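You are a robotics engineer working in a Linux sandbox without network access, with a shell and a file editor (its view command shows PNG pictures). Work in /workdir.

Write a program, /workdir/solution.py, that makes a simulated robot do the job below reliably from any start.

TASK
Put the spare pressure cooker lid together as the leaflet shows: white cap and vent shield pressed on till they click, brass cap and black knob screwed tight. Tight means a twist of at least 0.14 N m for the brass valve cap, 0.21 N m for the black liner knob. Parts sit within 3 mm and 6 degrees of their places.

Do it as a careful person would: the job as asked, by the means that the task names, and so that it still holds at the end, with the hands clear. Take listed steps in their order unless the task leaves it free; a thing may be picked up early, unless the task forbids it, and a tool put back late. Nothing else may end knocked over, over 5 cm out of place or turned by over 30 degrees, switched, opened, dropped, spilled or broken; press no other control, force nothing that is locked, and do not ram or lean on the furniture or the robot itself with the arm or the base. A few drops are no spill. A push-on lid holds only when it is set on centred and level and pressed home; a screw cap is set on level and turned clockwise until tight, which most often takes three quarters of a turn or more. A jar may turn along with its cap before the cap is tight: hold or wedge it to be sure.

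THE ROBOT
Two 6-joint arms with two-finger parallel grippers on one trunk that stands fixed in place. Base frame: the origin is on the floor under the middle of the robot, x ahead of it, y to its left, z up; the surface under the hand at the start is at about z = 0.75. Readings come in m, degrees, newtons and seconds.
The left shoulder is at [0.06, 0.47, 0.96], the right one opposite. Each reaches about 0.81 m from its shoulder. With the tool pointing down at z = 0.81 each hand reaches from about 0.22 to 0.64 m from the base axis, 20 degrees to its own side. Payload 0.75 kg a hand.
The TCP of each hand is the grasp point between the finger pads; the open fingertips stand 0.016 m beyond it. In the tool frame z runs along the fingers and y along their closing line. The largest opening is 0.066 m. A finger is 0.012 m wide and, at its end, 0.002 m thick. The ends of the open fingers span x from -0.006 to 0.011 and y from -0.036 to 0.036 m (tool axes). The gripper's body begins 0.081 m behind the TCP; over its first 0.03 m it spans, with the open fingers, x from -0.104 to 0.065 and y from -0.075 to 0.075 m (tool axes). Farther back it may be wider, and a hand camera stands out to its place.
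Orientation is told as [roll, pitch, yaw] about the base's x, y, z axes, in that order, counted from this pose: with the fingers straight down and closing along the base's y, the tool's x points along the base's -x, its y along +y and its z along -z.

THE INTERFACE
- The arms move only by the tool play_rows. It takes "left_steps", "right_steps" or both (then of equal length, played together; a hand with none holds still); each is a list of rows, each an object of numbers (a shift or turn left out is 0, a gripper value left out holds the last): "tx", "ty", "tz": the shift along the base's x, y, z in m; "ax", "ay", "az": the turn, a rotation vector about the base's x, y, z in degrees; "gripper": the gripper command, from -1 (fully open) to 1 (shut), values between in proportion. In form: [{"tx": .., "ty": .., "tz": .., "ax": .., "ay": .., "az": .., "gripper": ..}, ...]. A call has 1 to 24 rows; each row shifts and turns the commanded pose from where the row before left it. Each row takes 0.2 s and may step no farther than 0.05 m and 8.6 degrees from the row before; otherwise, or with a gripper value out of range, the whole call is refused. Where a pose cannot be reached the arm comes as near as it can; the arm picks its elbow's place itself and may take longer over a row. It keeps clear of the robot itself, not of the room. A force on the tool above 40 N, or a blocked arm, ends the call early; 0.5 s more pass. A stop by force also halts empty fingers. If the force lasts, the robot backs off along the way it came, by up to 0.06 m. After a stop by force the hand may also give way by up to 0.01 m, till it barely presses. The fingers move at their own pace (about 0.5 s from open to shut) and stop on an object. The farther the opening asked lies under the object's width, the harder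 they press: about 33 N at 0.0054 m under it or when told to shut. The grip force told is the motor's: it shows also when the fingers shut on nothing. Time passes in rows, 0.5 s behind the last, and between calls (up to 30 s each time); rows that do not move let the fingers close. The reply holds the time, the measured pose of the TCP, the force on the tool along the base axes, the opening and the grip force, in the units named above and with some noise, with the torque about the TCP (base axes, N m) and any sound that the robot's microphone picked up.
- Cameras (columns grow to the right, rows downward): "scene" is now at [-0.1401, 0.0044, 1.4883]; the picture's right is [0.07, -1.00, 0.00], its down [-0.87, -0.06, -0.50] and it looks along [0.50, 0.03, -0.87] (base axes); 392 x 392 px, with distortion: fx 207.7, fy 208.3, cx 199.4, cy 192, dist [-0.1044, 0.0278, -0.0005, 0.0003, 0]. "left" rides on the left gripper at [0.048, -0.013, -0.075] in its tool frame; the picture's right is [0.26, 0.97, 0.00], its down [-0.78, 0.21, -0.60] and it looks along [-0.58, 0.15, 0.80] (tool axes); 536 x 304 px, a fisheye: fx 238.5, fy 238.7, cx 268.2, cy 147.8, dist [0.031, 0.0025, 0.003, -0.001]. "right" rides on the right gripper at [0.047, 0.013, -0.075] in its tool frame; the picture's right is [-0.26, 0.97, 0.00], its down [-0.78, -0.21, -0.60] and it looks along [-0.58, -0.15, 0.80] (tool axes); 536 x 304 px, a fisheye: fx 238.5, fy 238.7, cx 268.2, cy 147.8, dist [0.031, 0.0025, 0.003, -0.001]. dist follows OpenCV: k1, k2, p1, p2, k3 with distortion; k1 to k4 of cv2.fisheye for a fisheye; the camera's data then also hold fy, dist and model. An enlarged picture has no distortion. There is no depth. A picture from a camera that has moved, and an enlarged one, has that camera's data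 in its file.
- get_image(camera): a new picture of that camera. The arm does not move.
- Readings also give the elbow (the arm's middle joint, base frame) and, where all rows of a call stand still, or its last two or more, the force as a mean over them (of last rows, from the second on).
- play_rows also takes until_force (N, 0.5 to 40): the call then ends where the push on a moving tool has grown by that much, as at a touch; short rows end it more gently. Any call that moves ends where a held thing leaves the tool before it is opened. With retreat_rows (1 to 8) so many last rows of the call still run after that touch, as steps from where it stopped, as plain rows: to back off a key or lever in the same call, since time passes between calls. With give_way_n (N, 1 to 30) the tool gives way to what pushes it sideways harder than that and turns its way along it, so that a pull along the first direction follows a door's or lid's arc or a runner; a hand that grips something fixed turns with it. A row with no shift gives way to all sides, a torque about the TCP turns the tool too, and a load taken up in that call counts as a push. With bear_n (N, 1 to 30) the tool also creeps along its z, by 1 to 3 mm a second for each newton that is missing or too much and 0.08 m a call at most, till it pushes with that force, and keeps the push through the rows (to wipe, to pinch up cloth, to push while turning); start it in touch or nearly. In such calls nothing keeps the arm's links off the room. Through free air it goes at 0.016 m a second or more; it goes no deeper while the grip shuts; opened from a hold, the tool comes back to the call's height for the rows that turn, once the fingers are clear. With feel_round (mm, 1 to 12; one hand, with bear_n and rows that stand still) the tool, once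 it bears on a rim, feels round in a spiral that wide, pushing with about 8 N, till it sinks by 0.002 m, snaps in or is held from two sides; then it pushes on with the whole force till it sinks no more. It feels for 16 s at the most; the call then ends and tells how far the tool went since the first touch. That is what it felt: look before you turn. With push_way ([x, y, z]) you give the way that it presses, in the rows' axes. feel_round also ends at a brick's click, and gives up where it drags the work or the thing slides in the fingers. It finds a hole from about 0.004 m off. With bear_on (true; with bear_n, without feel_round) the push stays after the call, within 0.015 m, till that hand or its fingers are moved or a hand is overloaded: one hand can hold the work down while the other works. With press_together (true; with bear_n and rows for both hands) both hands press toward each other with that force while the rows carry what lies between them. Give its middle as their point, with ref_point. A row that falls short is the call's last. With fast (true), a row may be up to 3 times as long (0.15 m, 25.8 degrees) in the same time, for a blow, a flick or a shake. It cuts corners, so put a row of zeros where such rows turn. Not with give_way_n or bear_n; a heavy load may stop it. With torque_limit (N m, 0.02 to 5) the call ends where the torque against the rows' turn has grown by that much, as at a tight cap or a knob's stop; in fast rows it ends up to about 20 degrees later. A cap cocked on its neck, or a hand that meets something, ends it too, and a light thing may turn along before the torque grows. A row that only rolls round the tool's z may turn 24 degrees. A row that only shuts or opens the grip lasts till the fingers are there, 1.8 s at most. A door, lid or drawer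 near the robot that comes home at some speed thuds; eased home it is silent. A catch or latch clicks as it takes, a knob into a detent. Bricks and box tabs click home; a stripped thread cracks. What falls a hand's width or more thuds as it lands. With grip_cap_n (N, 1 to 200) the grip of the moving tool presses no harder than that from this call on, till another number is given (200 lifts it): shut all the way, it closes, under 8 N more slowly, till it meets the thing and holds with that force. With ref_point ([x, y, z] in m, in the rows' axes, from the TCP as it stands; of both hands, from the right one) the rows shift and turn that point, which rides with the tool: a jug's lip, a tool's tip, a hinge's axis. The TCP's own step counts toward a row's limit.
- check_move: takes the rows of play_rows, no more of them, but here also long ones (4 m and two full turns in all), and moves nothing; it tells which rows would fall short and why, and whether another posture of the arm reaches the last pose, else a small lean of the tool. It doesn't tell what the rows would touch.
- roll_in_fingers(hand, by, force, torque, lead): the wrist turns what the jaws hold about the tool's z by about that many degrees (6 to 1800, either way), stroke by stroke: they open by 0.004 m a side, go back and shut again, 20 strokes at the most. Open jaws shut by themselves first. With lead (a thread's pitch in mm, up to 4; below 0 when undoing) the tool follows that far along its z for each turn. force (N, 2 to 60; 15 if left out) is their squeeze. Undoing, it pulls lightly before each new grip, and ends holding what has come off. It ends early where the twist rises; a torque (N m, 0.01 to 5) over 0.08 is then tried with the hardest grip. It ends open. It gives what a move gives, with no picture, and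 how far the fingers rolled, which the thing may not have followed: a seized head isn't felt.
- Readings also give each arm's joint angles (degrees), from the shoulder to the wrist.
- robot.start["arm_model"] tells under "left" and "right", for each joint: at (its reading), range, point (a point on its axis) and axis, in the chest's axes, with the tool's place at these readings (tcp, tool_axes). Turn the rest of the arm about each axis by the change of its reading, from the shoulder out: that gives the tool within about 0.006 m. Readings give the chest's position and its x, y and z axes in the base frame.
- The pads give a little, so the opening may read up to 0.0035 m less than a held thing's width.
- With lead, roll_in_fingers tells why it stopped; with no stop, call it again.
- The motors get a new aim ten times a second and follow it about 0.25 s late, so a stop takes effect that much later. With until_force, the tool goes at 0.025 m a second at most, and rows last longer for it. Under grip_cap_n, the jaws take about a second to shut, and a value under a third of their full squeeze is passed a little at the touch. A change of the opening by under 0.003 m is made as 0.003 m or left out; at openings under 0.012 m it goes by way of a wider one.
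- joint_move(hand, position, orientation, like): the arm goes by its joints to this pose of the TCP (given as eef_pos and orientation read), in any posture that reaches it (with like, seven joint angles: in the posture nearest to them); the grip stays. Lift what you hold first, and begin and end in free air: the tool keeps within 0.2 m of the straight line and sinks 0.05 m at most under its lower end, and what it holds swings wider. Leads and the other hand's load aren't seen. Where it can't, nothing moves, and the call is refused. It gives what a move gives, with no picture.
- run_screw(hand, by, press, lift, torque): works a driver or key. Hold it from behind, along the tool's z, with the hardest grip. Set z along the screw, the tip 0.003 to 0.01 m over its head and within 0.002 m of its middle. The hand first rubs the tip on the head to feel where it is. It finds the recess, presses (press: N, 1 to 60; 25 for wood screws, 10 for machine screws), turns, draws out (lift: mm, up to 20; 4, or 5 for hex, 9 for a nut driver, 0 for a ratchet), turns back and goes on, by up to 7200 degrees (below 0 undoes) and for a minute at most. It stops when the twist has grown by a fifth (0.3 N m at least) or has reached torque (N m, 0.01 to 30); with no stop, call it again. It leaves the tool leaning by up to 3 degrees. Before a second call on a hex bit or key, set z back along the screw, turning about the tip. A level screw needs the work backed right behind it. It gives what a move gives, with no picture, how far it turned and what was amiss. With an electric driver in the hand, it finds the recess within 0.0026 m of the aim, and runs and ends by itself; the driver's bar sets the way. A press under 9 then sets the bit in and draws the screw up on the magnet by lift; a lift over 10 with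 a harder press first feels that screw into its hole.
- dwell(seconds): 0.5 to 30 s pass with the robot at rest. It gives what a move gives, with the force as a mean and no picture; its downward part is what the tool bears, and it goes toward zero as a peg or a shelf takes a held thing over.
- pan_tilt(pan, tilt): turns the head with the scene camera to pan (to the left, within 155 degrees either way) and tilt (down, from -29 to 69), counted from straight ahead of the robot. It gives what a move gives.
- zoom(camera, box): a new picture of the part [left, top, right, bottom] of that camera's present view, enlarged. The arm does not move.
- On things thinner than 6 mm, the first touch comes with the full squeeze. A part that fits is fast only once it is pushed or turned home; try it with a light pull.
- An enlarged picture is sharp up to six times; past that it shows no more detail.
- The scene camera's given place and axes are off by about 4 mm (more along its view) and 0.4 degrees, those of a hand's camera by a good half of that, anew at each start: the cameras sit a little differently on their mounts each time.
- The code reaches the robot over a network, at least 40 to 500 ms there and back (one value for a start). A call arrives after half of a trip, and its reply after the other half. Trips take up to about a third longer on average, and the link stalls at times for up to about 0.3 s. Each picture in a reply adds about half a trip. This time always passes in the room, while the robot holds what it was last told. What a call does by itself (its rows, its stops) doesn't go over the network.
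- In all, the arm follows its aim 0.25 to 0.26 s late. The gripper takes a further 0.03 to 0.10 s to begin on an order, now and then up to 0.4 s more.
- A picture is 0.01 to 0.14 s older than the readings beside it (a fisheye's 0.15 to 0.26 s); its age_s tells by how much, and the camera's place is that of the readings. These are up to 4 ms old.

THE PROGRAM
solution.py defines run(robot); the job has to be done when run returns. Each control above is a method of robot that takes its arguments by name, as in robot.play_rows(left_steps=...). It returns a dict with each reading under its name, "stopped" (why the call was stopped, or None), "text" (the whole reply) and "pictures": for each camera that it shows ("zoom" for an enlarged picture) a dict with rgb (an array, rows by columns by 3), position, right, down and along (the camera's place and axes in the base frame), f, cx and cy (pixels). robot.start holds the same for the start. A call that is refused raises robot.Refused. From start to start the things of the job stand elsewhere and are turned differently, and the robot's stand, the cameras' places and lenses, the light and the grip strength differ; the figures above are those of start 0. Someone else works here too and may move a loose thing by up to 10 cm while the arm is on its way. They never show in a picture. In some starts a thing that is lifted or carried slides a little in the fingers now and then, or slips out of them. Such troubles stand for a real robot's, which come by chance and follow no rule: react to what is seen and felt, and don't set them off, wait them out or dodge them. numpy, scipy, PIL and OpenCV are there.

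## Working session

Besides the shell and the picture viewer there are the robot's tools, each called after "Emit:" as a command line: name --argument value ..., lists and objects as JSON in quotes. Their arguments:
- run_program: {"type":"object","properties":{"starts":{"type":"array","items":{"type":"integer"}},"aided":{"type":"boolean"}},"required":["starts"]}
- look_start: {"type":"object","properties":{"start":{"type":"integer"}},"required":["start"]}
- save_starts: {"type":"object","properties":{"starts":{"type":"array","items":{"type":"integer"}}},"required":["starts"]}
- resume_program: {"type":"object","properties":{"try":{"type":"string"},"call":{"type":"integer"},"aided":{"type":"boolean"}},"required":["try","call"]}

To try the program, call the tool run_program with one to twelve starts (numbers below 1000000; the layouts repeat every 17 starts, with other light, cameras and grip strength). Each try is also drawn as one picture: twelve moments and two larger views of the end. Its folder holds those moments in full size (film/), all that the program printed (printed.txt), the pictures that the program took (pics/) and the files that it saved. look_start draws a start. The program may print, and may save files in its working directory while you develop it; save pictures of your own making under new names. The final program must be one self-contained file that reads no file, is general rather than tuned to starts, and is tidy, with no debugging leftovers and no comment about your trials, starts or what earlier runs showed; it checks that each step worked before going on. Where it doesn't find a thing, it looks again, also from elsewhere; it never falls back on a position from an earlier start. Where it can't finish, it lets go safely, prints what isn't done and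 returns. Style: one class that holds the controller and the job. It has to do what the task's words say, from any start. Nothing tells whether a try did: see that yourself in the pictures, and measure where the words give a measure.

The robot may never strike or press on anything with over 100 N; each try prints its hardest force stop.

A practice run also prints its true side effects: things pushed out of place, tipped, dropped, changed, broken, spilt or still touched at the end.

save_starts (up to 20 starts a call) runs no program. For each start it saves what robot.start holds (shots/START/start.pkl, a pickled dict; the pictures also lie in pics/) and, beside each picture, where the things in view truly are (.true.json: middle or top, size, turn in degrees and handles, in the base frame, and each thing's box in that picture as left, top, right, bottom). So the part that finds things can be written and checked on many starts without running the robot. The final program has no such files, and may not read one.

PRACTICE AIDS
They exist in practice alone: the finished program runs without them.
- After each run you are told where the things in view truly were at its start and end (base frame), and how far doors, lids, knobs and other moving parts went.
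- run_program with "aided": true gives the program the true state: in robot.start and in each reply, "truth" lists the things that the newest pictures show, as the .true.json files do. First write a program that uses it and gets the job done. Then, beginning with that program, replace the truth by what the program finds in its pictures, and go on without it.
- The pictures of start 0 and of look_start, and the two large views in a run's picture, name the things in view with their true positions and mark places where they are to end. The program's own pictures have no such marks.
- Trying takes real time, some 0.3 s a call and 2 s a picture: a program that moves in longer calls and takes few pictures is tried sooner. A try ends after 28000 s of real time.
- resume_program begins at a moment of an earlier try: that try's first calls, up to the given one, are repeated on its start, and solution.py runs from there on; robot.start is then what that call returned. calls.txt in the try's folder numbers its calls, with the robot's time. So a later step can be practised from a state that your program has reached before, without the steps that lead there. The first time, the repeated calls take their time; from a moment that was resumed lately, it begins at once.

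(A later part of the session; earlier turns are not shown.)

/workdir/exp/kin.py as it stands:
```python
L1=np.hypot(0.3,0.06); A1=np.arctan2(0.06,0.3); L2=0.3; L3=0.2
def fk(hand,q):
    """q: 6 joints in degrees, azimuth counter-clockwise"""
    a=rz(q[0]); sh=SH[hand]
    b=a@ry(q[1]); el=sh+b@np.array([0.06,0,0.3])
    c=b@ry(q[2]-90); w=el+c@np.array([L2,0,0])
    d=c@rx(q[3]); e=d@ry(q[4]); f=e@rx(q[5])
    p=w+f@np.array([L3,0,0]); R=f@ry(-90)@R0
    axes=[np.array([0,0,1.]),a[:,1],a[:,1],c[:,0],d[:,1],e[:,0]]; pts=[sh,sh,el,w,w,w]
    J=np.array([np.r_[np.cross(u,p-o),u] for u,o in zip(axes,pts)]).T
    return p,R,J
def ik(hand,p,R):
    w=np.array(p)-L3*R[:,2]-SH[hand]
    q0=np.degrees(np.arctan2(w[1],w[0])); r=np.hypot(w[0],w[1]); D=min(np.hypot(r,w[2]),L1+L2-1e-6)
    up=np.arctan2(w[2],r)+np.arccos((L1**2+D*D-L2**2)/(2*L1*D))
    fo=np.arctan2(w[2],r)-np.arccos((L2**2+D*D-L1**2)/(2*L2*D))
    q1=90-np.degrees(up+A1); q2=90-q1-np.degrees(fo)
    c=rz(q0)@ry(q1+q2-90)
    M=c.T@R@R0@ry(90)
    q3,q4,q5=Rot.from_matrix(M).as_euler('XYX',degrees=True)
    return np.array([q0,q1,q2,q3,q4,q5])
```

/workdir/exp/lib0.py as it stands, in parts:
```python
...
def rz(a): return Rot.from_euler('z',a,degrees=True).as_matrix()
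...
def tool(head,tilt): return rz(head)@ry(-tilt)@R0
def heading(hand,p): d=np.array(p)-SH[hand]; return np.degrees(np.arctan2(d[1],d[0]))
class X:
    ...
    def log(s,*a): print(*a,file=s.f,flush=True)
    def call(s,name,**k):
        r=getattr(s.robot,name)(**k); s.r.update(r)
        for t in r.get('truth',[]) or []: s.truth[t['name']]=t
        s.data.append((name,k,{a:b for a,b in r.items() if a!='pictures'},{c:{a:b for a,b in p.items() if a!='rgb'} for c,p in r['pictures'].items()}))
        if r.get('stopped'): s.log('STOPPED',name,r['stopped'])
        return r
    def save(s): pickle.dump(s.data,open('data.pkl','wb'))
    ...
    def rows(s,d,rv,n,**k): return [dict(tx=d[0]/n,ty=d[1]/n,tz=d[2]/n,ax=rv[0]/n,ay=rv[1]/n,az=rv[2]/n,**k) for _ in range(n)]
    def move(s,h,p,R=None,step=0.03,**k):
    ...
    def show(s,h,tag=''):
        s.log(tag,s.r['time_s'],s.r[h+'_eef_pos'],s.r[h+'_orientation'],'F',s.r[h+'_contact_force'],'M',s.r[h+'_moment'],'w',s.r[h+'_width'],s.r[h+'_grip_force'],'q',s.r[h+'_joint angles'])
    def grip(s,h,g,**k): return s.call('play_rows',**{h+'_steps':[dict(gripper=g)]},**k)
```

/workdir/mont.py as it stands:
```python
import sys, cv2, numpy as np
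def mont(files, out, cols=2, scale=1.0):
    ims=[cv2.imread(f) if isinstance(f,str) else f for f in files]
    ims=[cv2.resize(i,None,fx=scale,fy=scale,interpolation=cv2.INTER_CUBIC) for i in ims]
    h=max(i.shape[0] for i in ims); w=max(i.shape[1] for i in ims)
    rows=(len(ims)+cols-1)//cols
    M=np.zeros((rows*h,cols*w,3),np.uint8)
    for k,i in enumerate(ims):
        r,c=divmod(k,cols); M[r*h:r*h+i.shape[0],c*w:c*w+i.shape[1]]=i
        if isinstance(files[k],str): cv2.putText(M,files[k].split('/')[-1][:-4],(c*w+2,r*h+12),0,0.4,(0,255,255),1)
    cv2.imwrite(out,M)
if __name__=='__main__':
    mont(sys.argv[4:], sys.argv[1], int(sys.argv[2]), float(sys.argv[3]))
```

View /workdir/tmp/a.png

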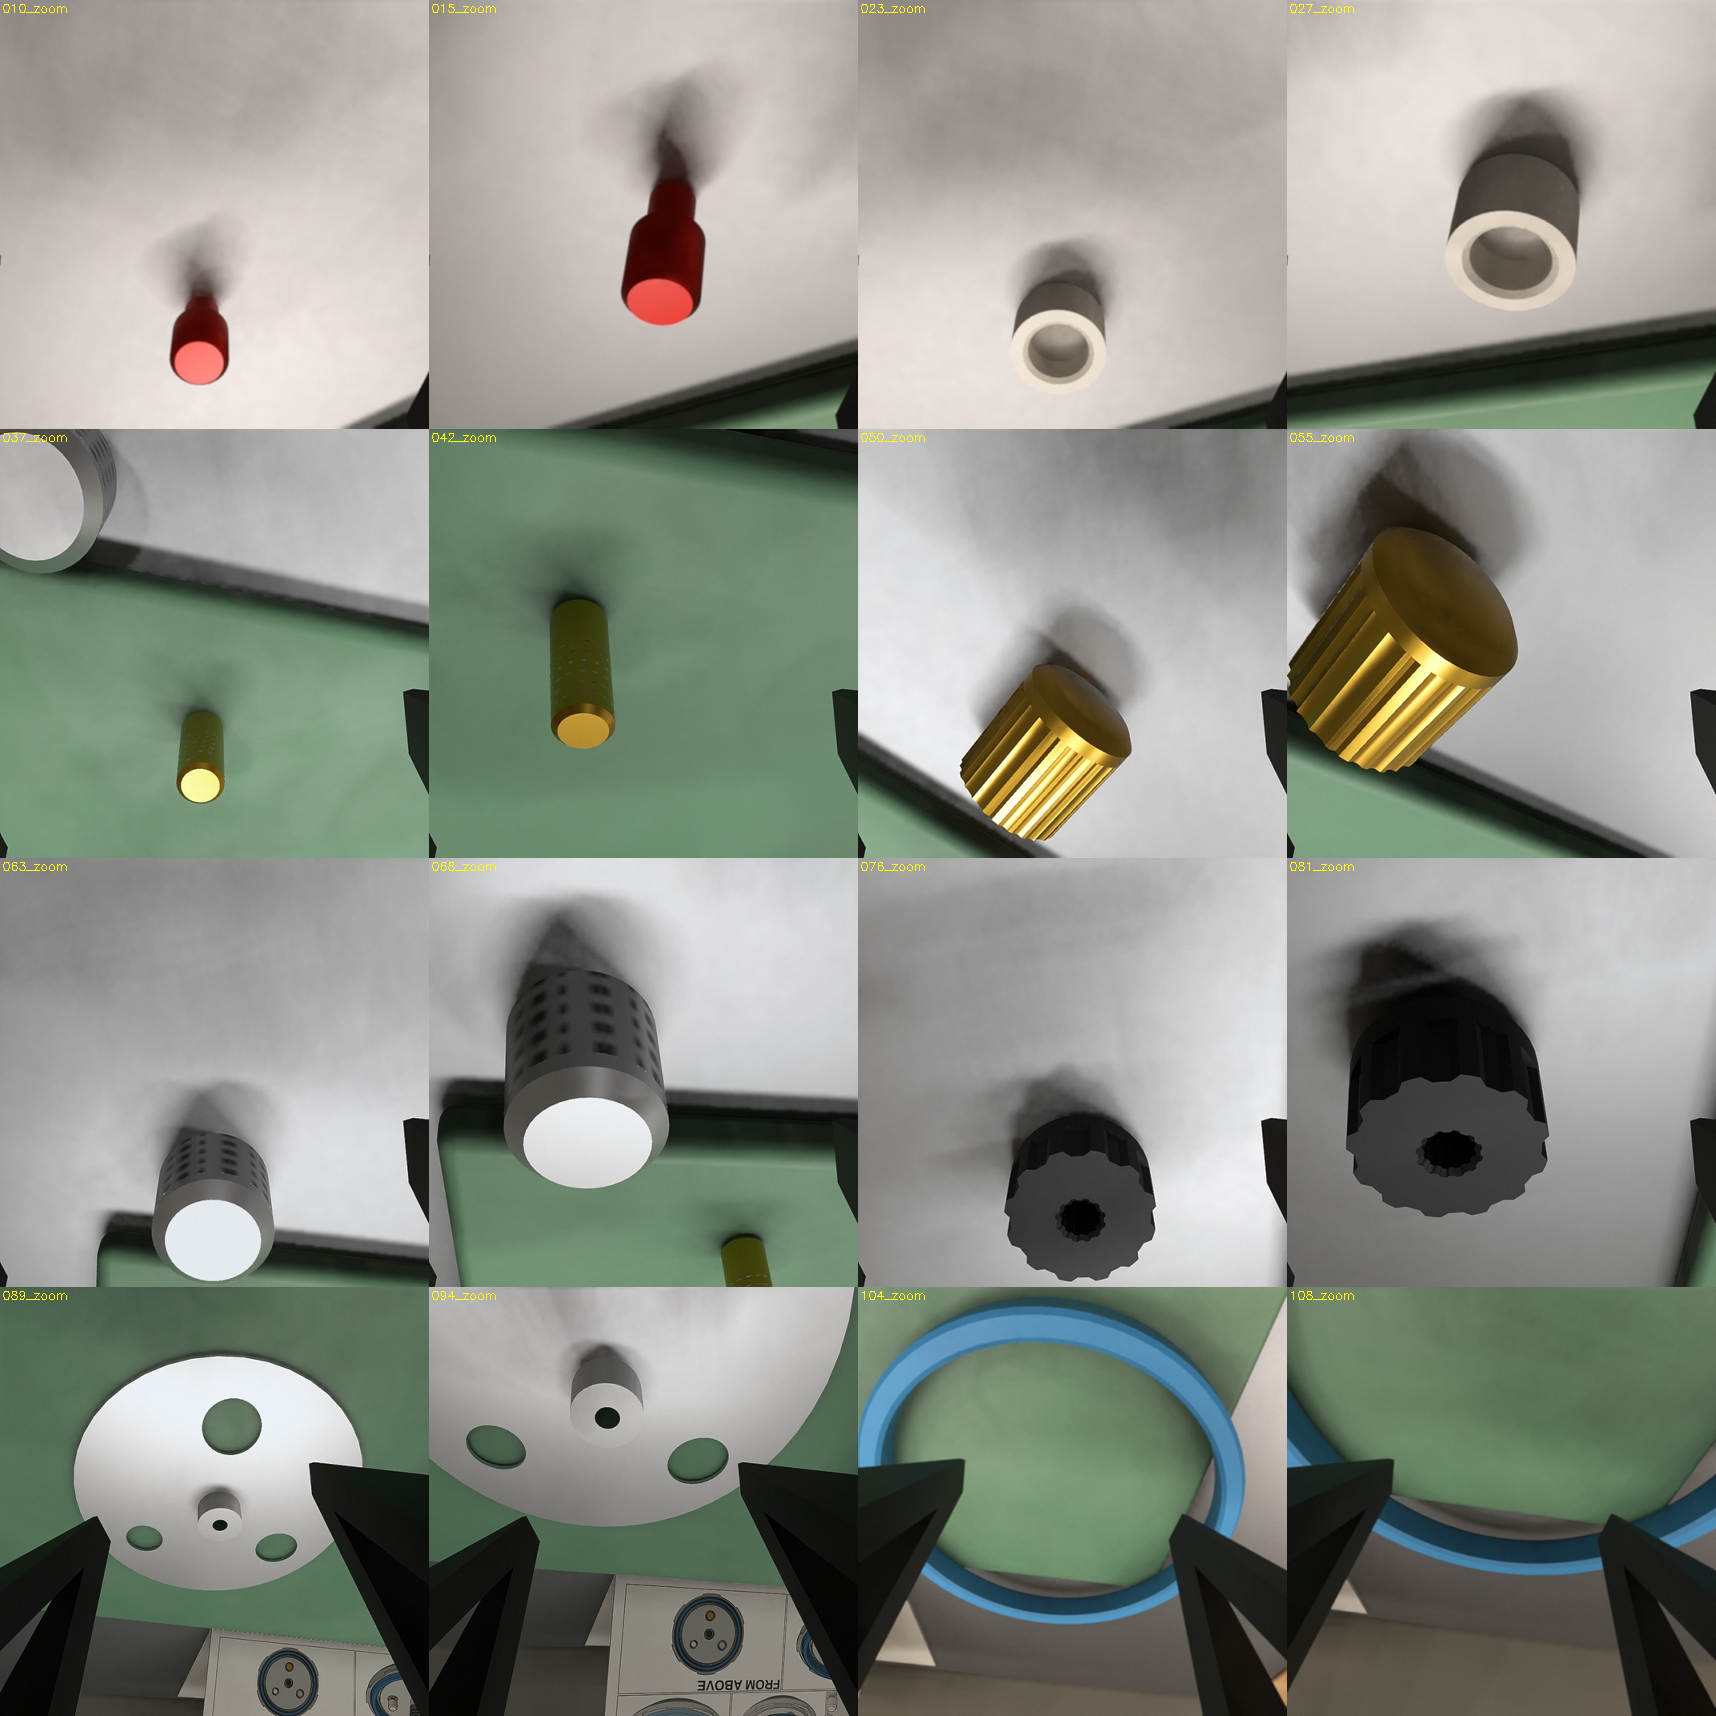

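```bash
cd /workdir; cat > exp/e5.py <<'EOF'
def run(robot):
    x=X(robot); T=dict(x.truth); h='left'
    L=np.array(T['spare cooker lid']['centre']); hd=heading(h,L); u=rz(hd)[:,0]
    x.move('right',[0.3,-0.45,1.05]); x.call('pan_tilt',pan=0,tilt=48)
    def go(p,R):
        for i in range(3): x.move(h,p,R)
    def lid(t):
        x.call('get_image',camera='scene'); x.log(t,x.truth['spare cooker lid'])
    p=L-u*0.15; p[2]=0.87; x.move(h,p,tool(hd,40)); p[2]=0.795; go(p,tool(hd,40)); x.call('zoom',camera=h,box=[148,0,388,240])
    p[2]=0.88; x.move(h,p)
    p=L*[1,1,0]+[0,0,0.87]; go(p,tool(hd,22)); p[2]=0.832; go(p,tool(hd,22)); x.grip(h,1); x.call('zoom',camera=h,box=[168,20,368,220]); x.show(h); lid('grasp')
    for i in range(3):
        x.call('play_rows',left_steps=x.rows(-u*0.025,np.zeros(3),8)); x.show(h); lid('drag')
    x.call('zoom',camera=h,box=[168,20,368,220])
    x.call('dwell',seconds=1); x.show(h,'dw')
    x.call('play_rows',left_steps=x.rows(np.array([0,0,0.04]),np.zeros(3),8)); x.call('dwell',seconds=1); x.show(h,'lift'); lid('lift')
    x.call('play_rows',left_steps=x.rows(np.array([0,0,-0.04]),np.zeros(3),8)); x.show(h); lid('down')
    x.grip(h,-1); x.call('play_rows',left_steps=x.rows(np.array([0,0,0.06]),np.zeros(3),8)); x.grip(h,1)
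    L=np.array(x.truth['spare cooker lid']['centre'])
    for r in (0.055,0.08):
        p=L-u*r+rz(hd)[:,1]*0.015; p[2]=0.85; go(p,tool(hd,0)); p[2]=0.822; go(p,tool(hd,0)); x.show(h,'above')
        o=x.call('play_rows',left_steps=[{}]*12,bear_n=28,bear_on=True); x.show(h,'press'); lid('press'); x.log(o['text'].split('\n')[-1])
        x.call('play_rows',left_steps=x.rows(np.array([0,0,0.05]),np.zeros(3),6)); x.show(h,'up')
    x.save()
EOF
cat exp/lib0.py exp/kin.py exp/e5.py > solution.py
cd runs; python3 - <<'EOF'
import glob,sys; sys.path.insert(0,'/workdir'); from mont import mont
z=lambda s: sorted(glob.glob(f'007_start{s}/pics/*zoom.png'))
a,b,c,d=z(0),z(10),z(9),z(16)
mont([a[3],a[9],a[11],d[9],d[10],b[7],c[7],b[5],a[16],a[17],a[18],a[19]],'/workdir/tmp/a.png',4,0.8)
EOF
tail -8 007_start0/log.txt
```

```text
95 left 0.0659 0.0
99 left 0.0429 0.0
102 left 0.02 0.1
106 left 0.0 26.1
112 right 0.0659 0.1
116 right 0.0429 0.1
119 right 0.02 0.1
123 right 0.0 25.8
```

Emit:
run_program --starts '[13]' --aided true

```text
start 13: the program ran to its end; ended at 64 s after 51 calls; force stops 1, the hardest at 40 N; side effects: none; picture: runs/009_start13/film.png
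truly, at the start (base frame, m): red float middle [0.402, 0.014, 0.774], turned -37.0 degrees; safety valve plunger middle [0.355, -0.053, 0.763], turned 103.0 degrees; blue sealing ring middle [0.618, 0.403, 0.772], turned 67.0 degrees; aluminum liner plate middle [0.592, -0.196, 0.771], turned -12.0 degrees; white float cap middle [0.363, 0.289, 0.757], turned 166.0 degrees; brass valve cap middle [0.411, -0.209, 0.776], turned 144.0 degrees; vent shield middle [0.435, -0.284, 0.774], turned -22.0 degrees; black liner knob middle [0.355, -0.104, 0.76], turned 43.0 degrees; spare cooker lid middle [0.538, 0.03, 0.797], turned -90.0 degrees; green prep board middle [0.563, 0.03, 0.762], turned -90.0 degrees
truly, at the end (base frame, m): red float middle [0.413, 0.005, 0.768], turned -125.0 degrees; safety valve plunger middle [0.355, -0.053, 0.763], turned 103.0 degrees; blue sealing ring middle [0.618, 0.403, 0.772], turned 67.0 degrees; aluminum liner plate middle [0.592, -0.196, 0.771], turned -12.0 degrees; white float cap middle [0.363, 0.289, 0.757], turned 166.0 degrees; brass valve cap middle [0.411, -0.209, 0.776], turned 144.0 degrees; vent shield middle [0.435, -0.284, 0.774], turned -22.0 degrees; black liner knob middle [0.355, -0.104, 0.76], turned 43.0 degrees; spare cooker lid middle [0.494, 0.077, 0.797], turned -48.0 degrees; green prep board middle [0.563, 0.03, 0.762], turned -90.0 degrees; cooker lid leaflet middle [0.838, 0.03, 0.883], turned -90.0 degrees
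```

```bash
cd /workdir; sed -e "s/'name': 'spare cooker lid', //" runs/009_start13/log.txt | cut -c1-170; cd runs/009_start13/pics; python3 /workdir/mont.py /workdir/tmp/b.png 3 0.9 *zoom.png
```

```text
 20.6 [0.5364, 0.0289, 0.8315] [-0.1, -22.0, -42.5] F [-6.1, 6.7, 1.3] M [-0.21, 0.18, -0.1] w 0.0072 33.3 q [42.8, 55.8, 0.0, 46.4, 0.0, 56.0, 0.3]
grasp {'centre': [0.539, 0.031, 0.797], 'size': [0.224, 0.224, 0.071], 'yaw': -90.0, 'tilt': 0, 'foot_top_z': [0.762, 0.833]}
 23.6 [0.5251, 0.0446, 0.8312] [-0.5, -22.6, -41.4] F [16.0, -13.5, 0.1] M [-0.03, 0.33, 0.1] w 0.0072 32.9 q [42.4, 49.9, 0.0, 57.9, 0.1, 49.5, 0.8]
drag {'centre': [0.528, 0.046, 0.797], 'size': [0.224, 0.224, 0.071], 'yaw': -82.0, 'tilt': 0, 'foot_top_z': [0.762, 0.833]}
 26.2 [0.5084, 0.0642, 0.8309] [-0.3, -22.4, -41.4] F [13.6, -10.7, -0.2] M [-0.17, 0.16, -0.02] w 0.0073 32.8 q [42.2, 44.4, 0.0, 68.6, 0.0, 44.7, 0.6]
drag {'centre': [0.511, 0.065, 0.797], 'size': [0.224, 0.224, 0.071], 'yaw': -70.0, 'tilt': 0, 'foot_top_z': [0.762, 0.833]}
 28.9 [0.4903, 0.0831, 0.8309] [-0.3, -22.2, -41.1] F [12.5, -9.7, 0.3] M [-0.19, 0.22, 0.04] w 0.0072 32.6 q [42.0, 39.5, 0.0, 77.8, 0.0, 40.5, 0.7]
drag {'centre': [0.494, 0.084, 0.798], 'size': [0.224, 0.224, 0.071], 'yaw': -57.0, 'tilt': 0, 'foot_top_z': [0.762, 0.833]}
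dw 31.3 [0.49, 0.0834, 0.8309] [-0.3, -22.2, -41.1] F [11.4, -7.9, 1.0] M [-0.25, 0.15, 0.03] w 0.0072 32.7 q [42.0, 39.5, 0.0, 77.9, 0.0, 40.5, 0.7]
lift 35.4 [0.4762, 0.0851, 0.8442] [-0.1, -18.7, -42.6] F [1.8, -1.1, -12.9] M [-0.17, -0.14, 0.01] w 0.007 32.9 q [42.8, 37.8, 0.0, 77.2, 0.0, 46.3, 0.0]
lift {'centre': [0.48, 0.086, 0.811], 'size': [0.224, 0.224, 0.071], 'yaw': -52.0, 'tilt': 2, 'foot_top_z': [0.771, 0.85]}
 38.1 [0.4829, 0.0796, 0.8347] [-0.2, -21.9, -42.2] F [0.5, -0.9, 1.0] M [-0.01, 0.34, -0.05] w 0.0072 32.8 q [42.7, 38.7, 0.0, 78.4, 0.1, 41.1, 0.3]
down {'centre': [0.487, 0.079, 0.801], 'size': [0.224, 0.224, 0.071], 'yaw': -53.0, 'tilt': 3, 'foot_top_z': [0.76, 0.842]}
above 49.0 [0.4565, 0.1302, 0.8196] [0.0, 0.7, -42.6] F [-9.6, 8.0, -0.1] M [-0.08, -0.21, -0.03] w 0.0 22.6 q [40.6, 43.3, 0.0, 69.8, 0.0, 67.6, -2.1]
press 52.2 [0.46, 0.1237, 0.8157] [0.0, -1.0, -42.8] F [-10.3, 9.6, 31.9] M [0.3, 0.34, -0.04] w 0.0 23.0 q [40.8, 43.8, 0.0, 69.8, 0.1, 65.5, -2.1]
press {'centre': [0.493, 0.077, 0.797], 'size': [0.224, 0.224, 0.071], 'yaw': -48.0, 'tilt': 0, 'foot_top_z': [0.762, 0.833]}
head pan, tilt: [0.0, 48.0]
up 54.4 [0.4523, 0.1311, 0.8215] [-0.1, 2.5, -42.8] F [0.8, -0.3, -5.6] M [-0.1, -0.13, -0.02] w 0.0 23.3 q [40.8, 43.6, 0.0, 68.9, 0.1, 70.0, -2.0]
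above 60.2 [0.4382, 0.1443, 0.8241] [-0.2, 0.0, -42.5] F [-10.0, 8.6, 11.5] M [-0.08, -0.11, -0.02] w 0.0 23.0 q [40.6, 38.0, 0.0, 78.9, 0.3, 63.1, -2.0]
STOPPED play_rows stopped in row 6 (left hand): the force on the tool passed its limit at 40 N (the readings are from after the stop); the commanded pose is now the measu
press 61.9 [0.4407, 0.1457, 0.8243] [-0.2, -0.2, -42.4] F [0.8, -0.1, -0.2] M [0.13, 0.11, -0.03] w 0.0 0.1 q [40.4, 38.0, 0.0, 78.9, 0.2, 63.0, -2.1]
press {'centre': [0.494, 0.077, 0.797], 'size': [0.224, 0.224, 0.071], 'yaw': -48.0, 'tilt': 0, 'foot_top_z': [0.762, 0.833]}
stopped in row 6 (left hand): the force on the tool passed its limit at 40 N (the readings are from after the stop); the commanded pose is now the measured one
up 64.2 [0.4378, 0.1473, 0.8607] [-0.2, 1.2, -42.4] F [0.3, -0.3, -5.7] M [-0.08, -0.19, -0.03] w 0.0 0.2 q [40.4, 35.3, 0.0, 76.2, 0.2, 69.7, -2.1]
```

View /workdir/tmp/a.png

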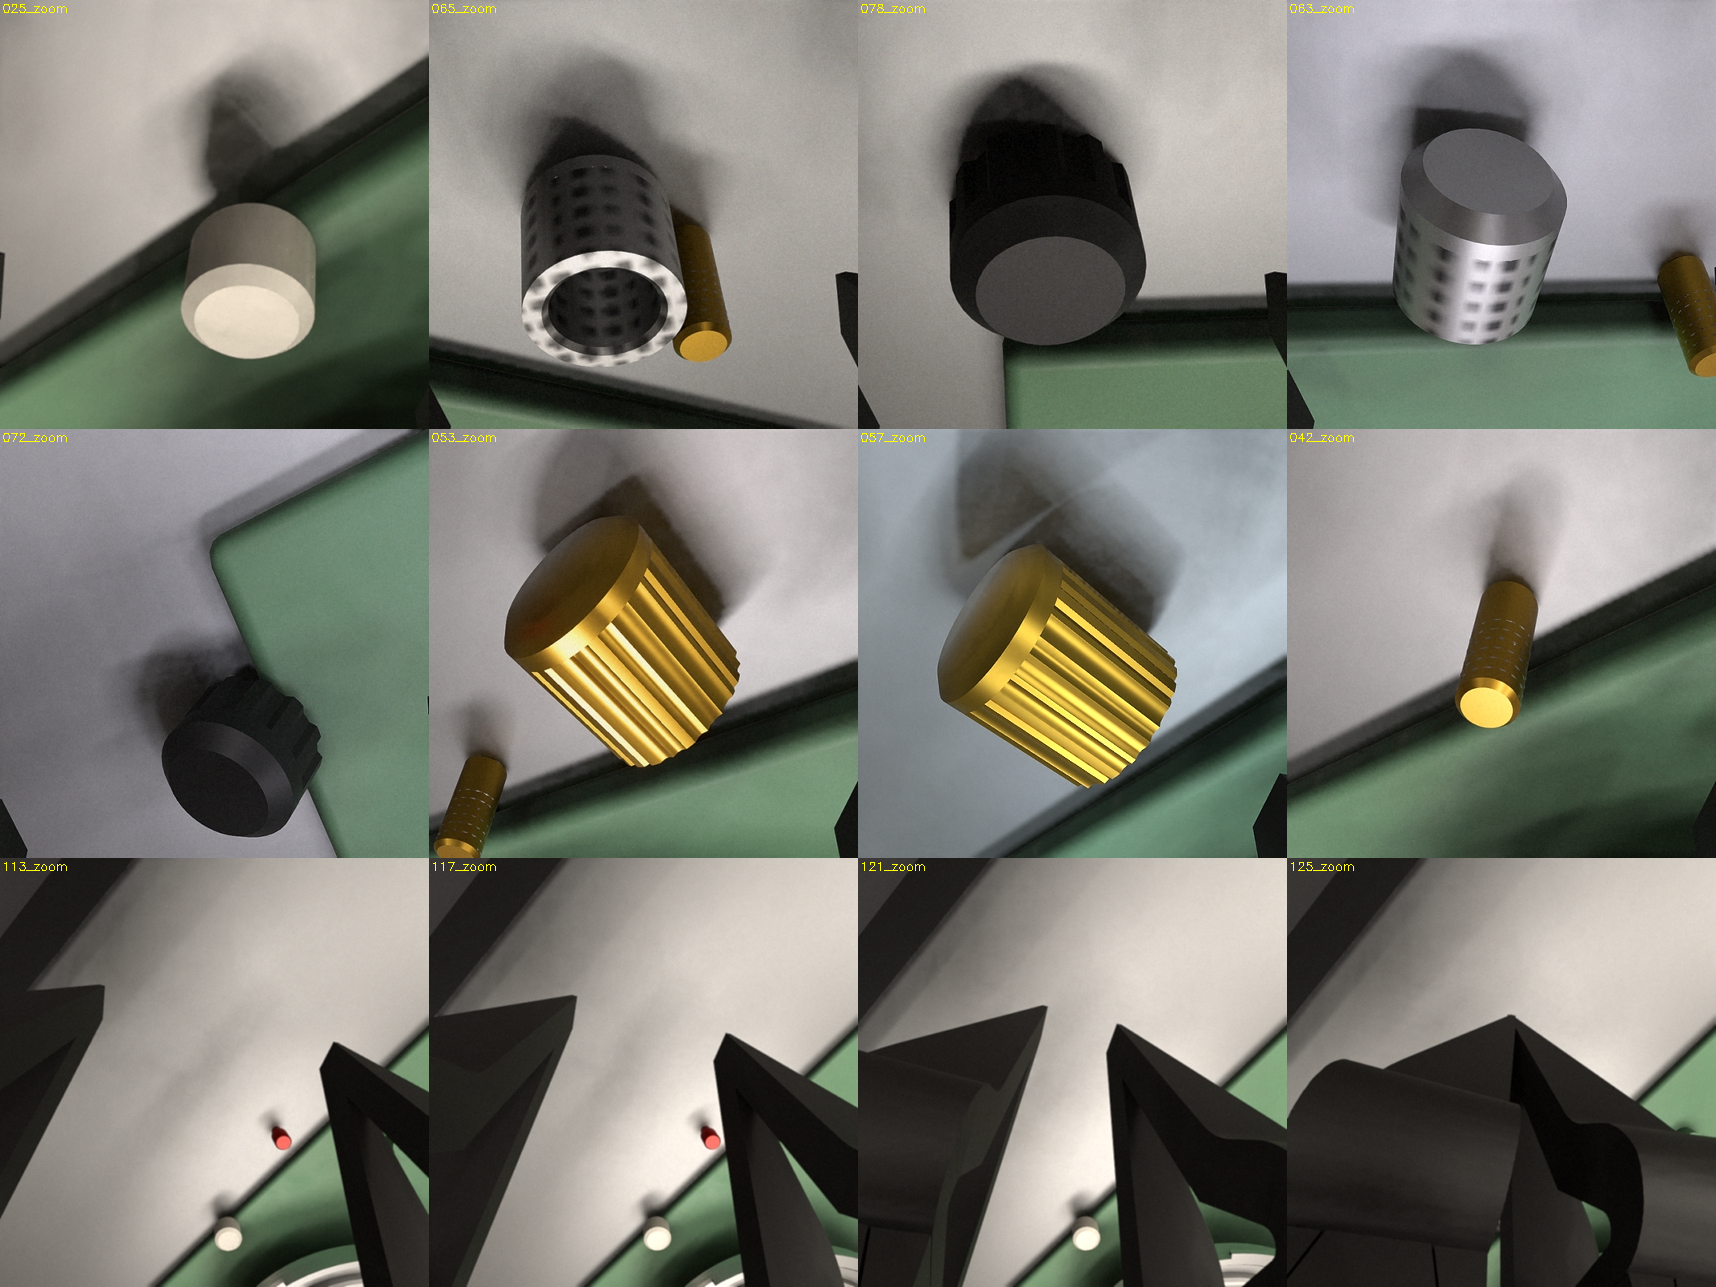

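View /workdir/tmp/b.png

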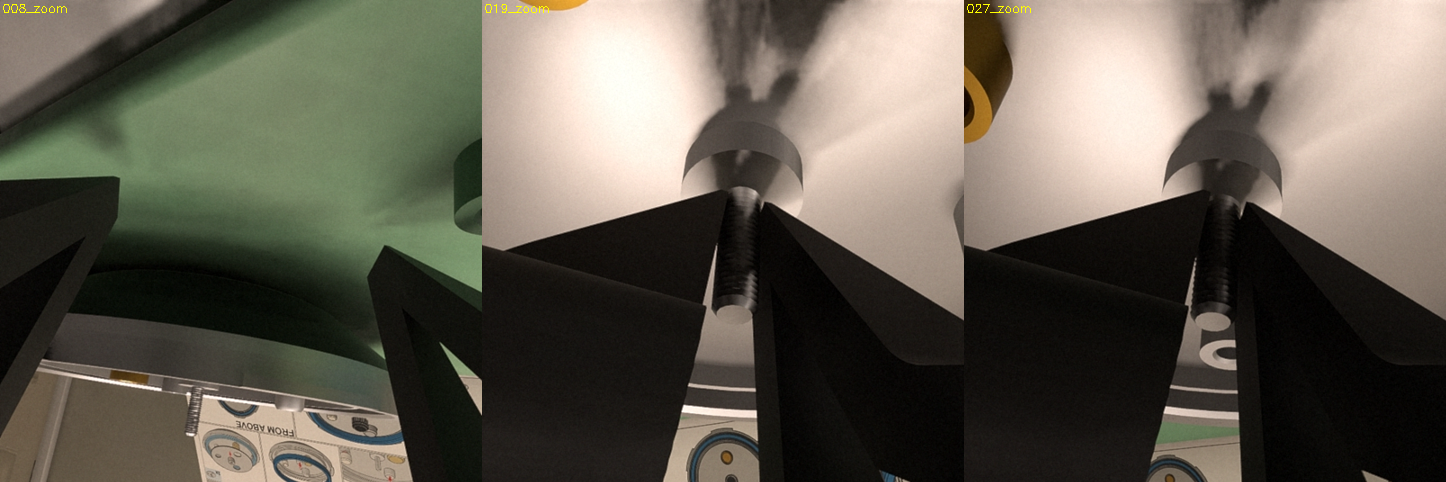

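```bash
cd /workdir; ls; ls runs exp tmp | head -120; cat exp/lib0.py; cat exp/kin.py
```

```text
exp
mont.py
pics
runs
shots
solution.py
start0
tmp
exp:
e1.py
e2.py
e3.py
e4.py
e5.py
kin.py
lib0.py
vis0.py

runs:
002_start0
003_start0
004_start0
005_start0
006_start0
006_start16
006_start2
006_start7
007_start0
007_start10
007_start16
007_start2
007_start9
008_start0
008_start3
009_start13

tmp:
a.png
an1.py
b.png
c.png
cal1.pkl
cal1.py
cal2.py
lid1.py
lid2.pkl
lid2.py
lid3.pkl
lid3.py
import numpy as np, pickle, cv2, time
from scipy.spatial.transform import Rotation as Rot
R0=np.diag([-1.,1.,-1.])
SH={'left':np.array([0.06,0.47,0.96]),'right':np.array([0.06,-0.47,0.96])}
def rz(a): return Rot.from_euler('z',a,degrees=True).as_matrix()
def ry(a): return Rot.from_euler('y',a,degrees=True).as_matrix()
def rx(a): return Rot.from_euler('x',a,degrees=True).as_matrix()
def tool(head,tilt): return rz(head)@ry(-tilt)@R0
def heading(hand,p): d=np.array(p)-SH[hand]; return np.degrees(np.arctan2(d[1],d[0]))
class X:
    def __init__(s,robot):
        s.robot=robot; s.r=dict(robot.start); s.f=open('log.txt','w'); s.data=[]; s.truth={t['name']:t for t in robot.start.get('truth',[])}
    def log(s,*a): print(*a,file=s.f,flush=True)
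    def call(s,name,**k):
        r=getattr(s.robot,name)(**k); s.r.update(r)
        for t in r.get('truth',[]) or []: s.truth[t['name']]=t
        s.data.append((name,k,{a:b for a,b in r.items() if a!='pictures'},{c:{a:b for a,b in p.items() if a!='rgb'} for c,p in r['pictures'].items()}))
        if r.get('stopped'): s.log('STOPPED',name,r['stopped'])
        return r
    def save(s): pickle.dump(s.data,open('data.pkl','wb'))
    def pose(s,h): return np.array(s.r[h+'_eef_pos']), Rot.from_euler('xyz',s.r[h+'_orientation'],degrees=True).as_matrix()@R0
    def rows(s,d,rv,n,**k): return [dict(tx=d[0]/n,ty=d[1]/n,tz=d[2]/n,ax=rv[0]/n,ay=rv[1]/n,az=rv[2]/n,**k) for _ in range(n)]
    def move(s,h,p,R=None,step=0.03,**k):
        p0,Rc=s.pose(h); d=np.array(p)-p0
        rv=np.zeros(3) if R is None else Rot.from_matrix(R@Rc.T).as_rotvec(degrees=True)
        n=int(max(1,np.ceil(np.linalg.norm(d)/step),np.ceil(np.linalg.norm(rv)/7)))
        rows=s.rows(d,rv,n)
        for i in range(0,n,24):
            r=s.call('play_rows',**{h+'_steps':rows[i:i+24]},**k)
            if r['stopped']: break
        return r
    def show(s,h,tag=''):
        s.log(tag,s.r['time_s'],s.r[h+'_eef_pos'],s.r[h+'_orientation'],'F',s.r[h+'_contact_force'],'M',s.r[h+'_moment'],'w',s.r[h+'_width'],s.r[h+'_grip_force'],'q',s.r[h+'_joint angles'])
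    def grip(s,h,g,**k): return s.call('play_rows',**{h+'_steps':[dict(gripper=g)]},**k)
L1=np.hypot(0.3,0.06); A1=np.arctan2(0.06,0.3); L2=0.3; L3=0.2
def fk(hand,q):
    """q: 6 joints in degrees, azimuth counter-clockwise"""
    a=rz(q[0]); sh=SH[hand]
    b=a@ry(q[1]); el=sh+b@np.array([0.06,0,0.3])
    c=b@ry(q[2]-90); w=el+c@np.array([L2,0,0])
    d=c@rx(q[3]); e=d@ry(q[4]); f=e@rx(q[5])
    p=w+f@np.array([L3,0,0]); R=f@ry(-90)@R0
    axes=[np.array([0,0,1.]),a[:,1],a[:,1],c[:,0],d[:,1],e[:,0]]; pts=[sh,sh,el,w,w,w]
    J=np.array([np.r_[np.cross(u,p-o),u] for u,o in zip(axes,pts)]).T
    return p,R,J
def ik(hand,p,R):
    w=np.array(p)-L3*R[:,2]-SH[hand]
    q0=np.degrees(np.arctan2(w[1],w[0])); r=np.hypot(w[0],w[1]); D=min(np.hypot(r,w[2]),L1+L2-1e-6)
    up=np.arctan2(w[2],r)+np.arccos((L1**2+D*D-L2**2)/(2*L1*D))
    fo=np.arctan2(w[2],r)-np.arccos((L2**2+D*D-L1**2)/(2*L2*D))
    q1=90-np.degrees(up+A1); q2=90-q1-np.degrees(fo)
    c=rz(q0)@ry(q1+q2-90)
    M=c.T@R@R0@ry(90)
    q3,q4,q5=Rot.from_matrix(M).as_euler('XYX',degrees=True)
    return np.array([q0,q1,q2,q3,q4,q5])
```

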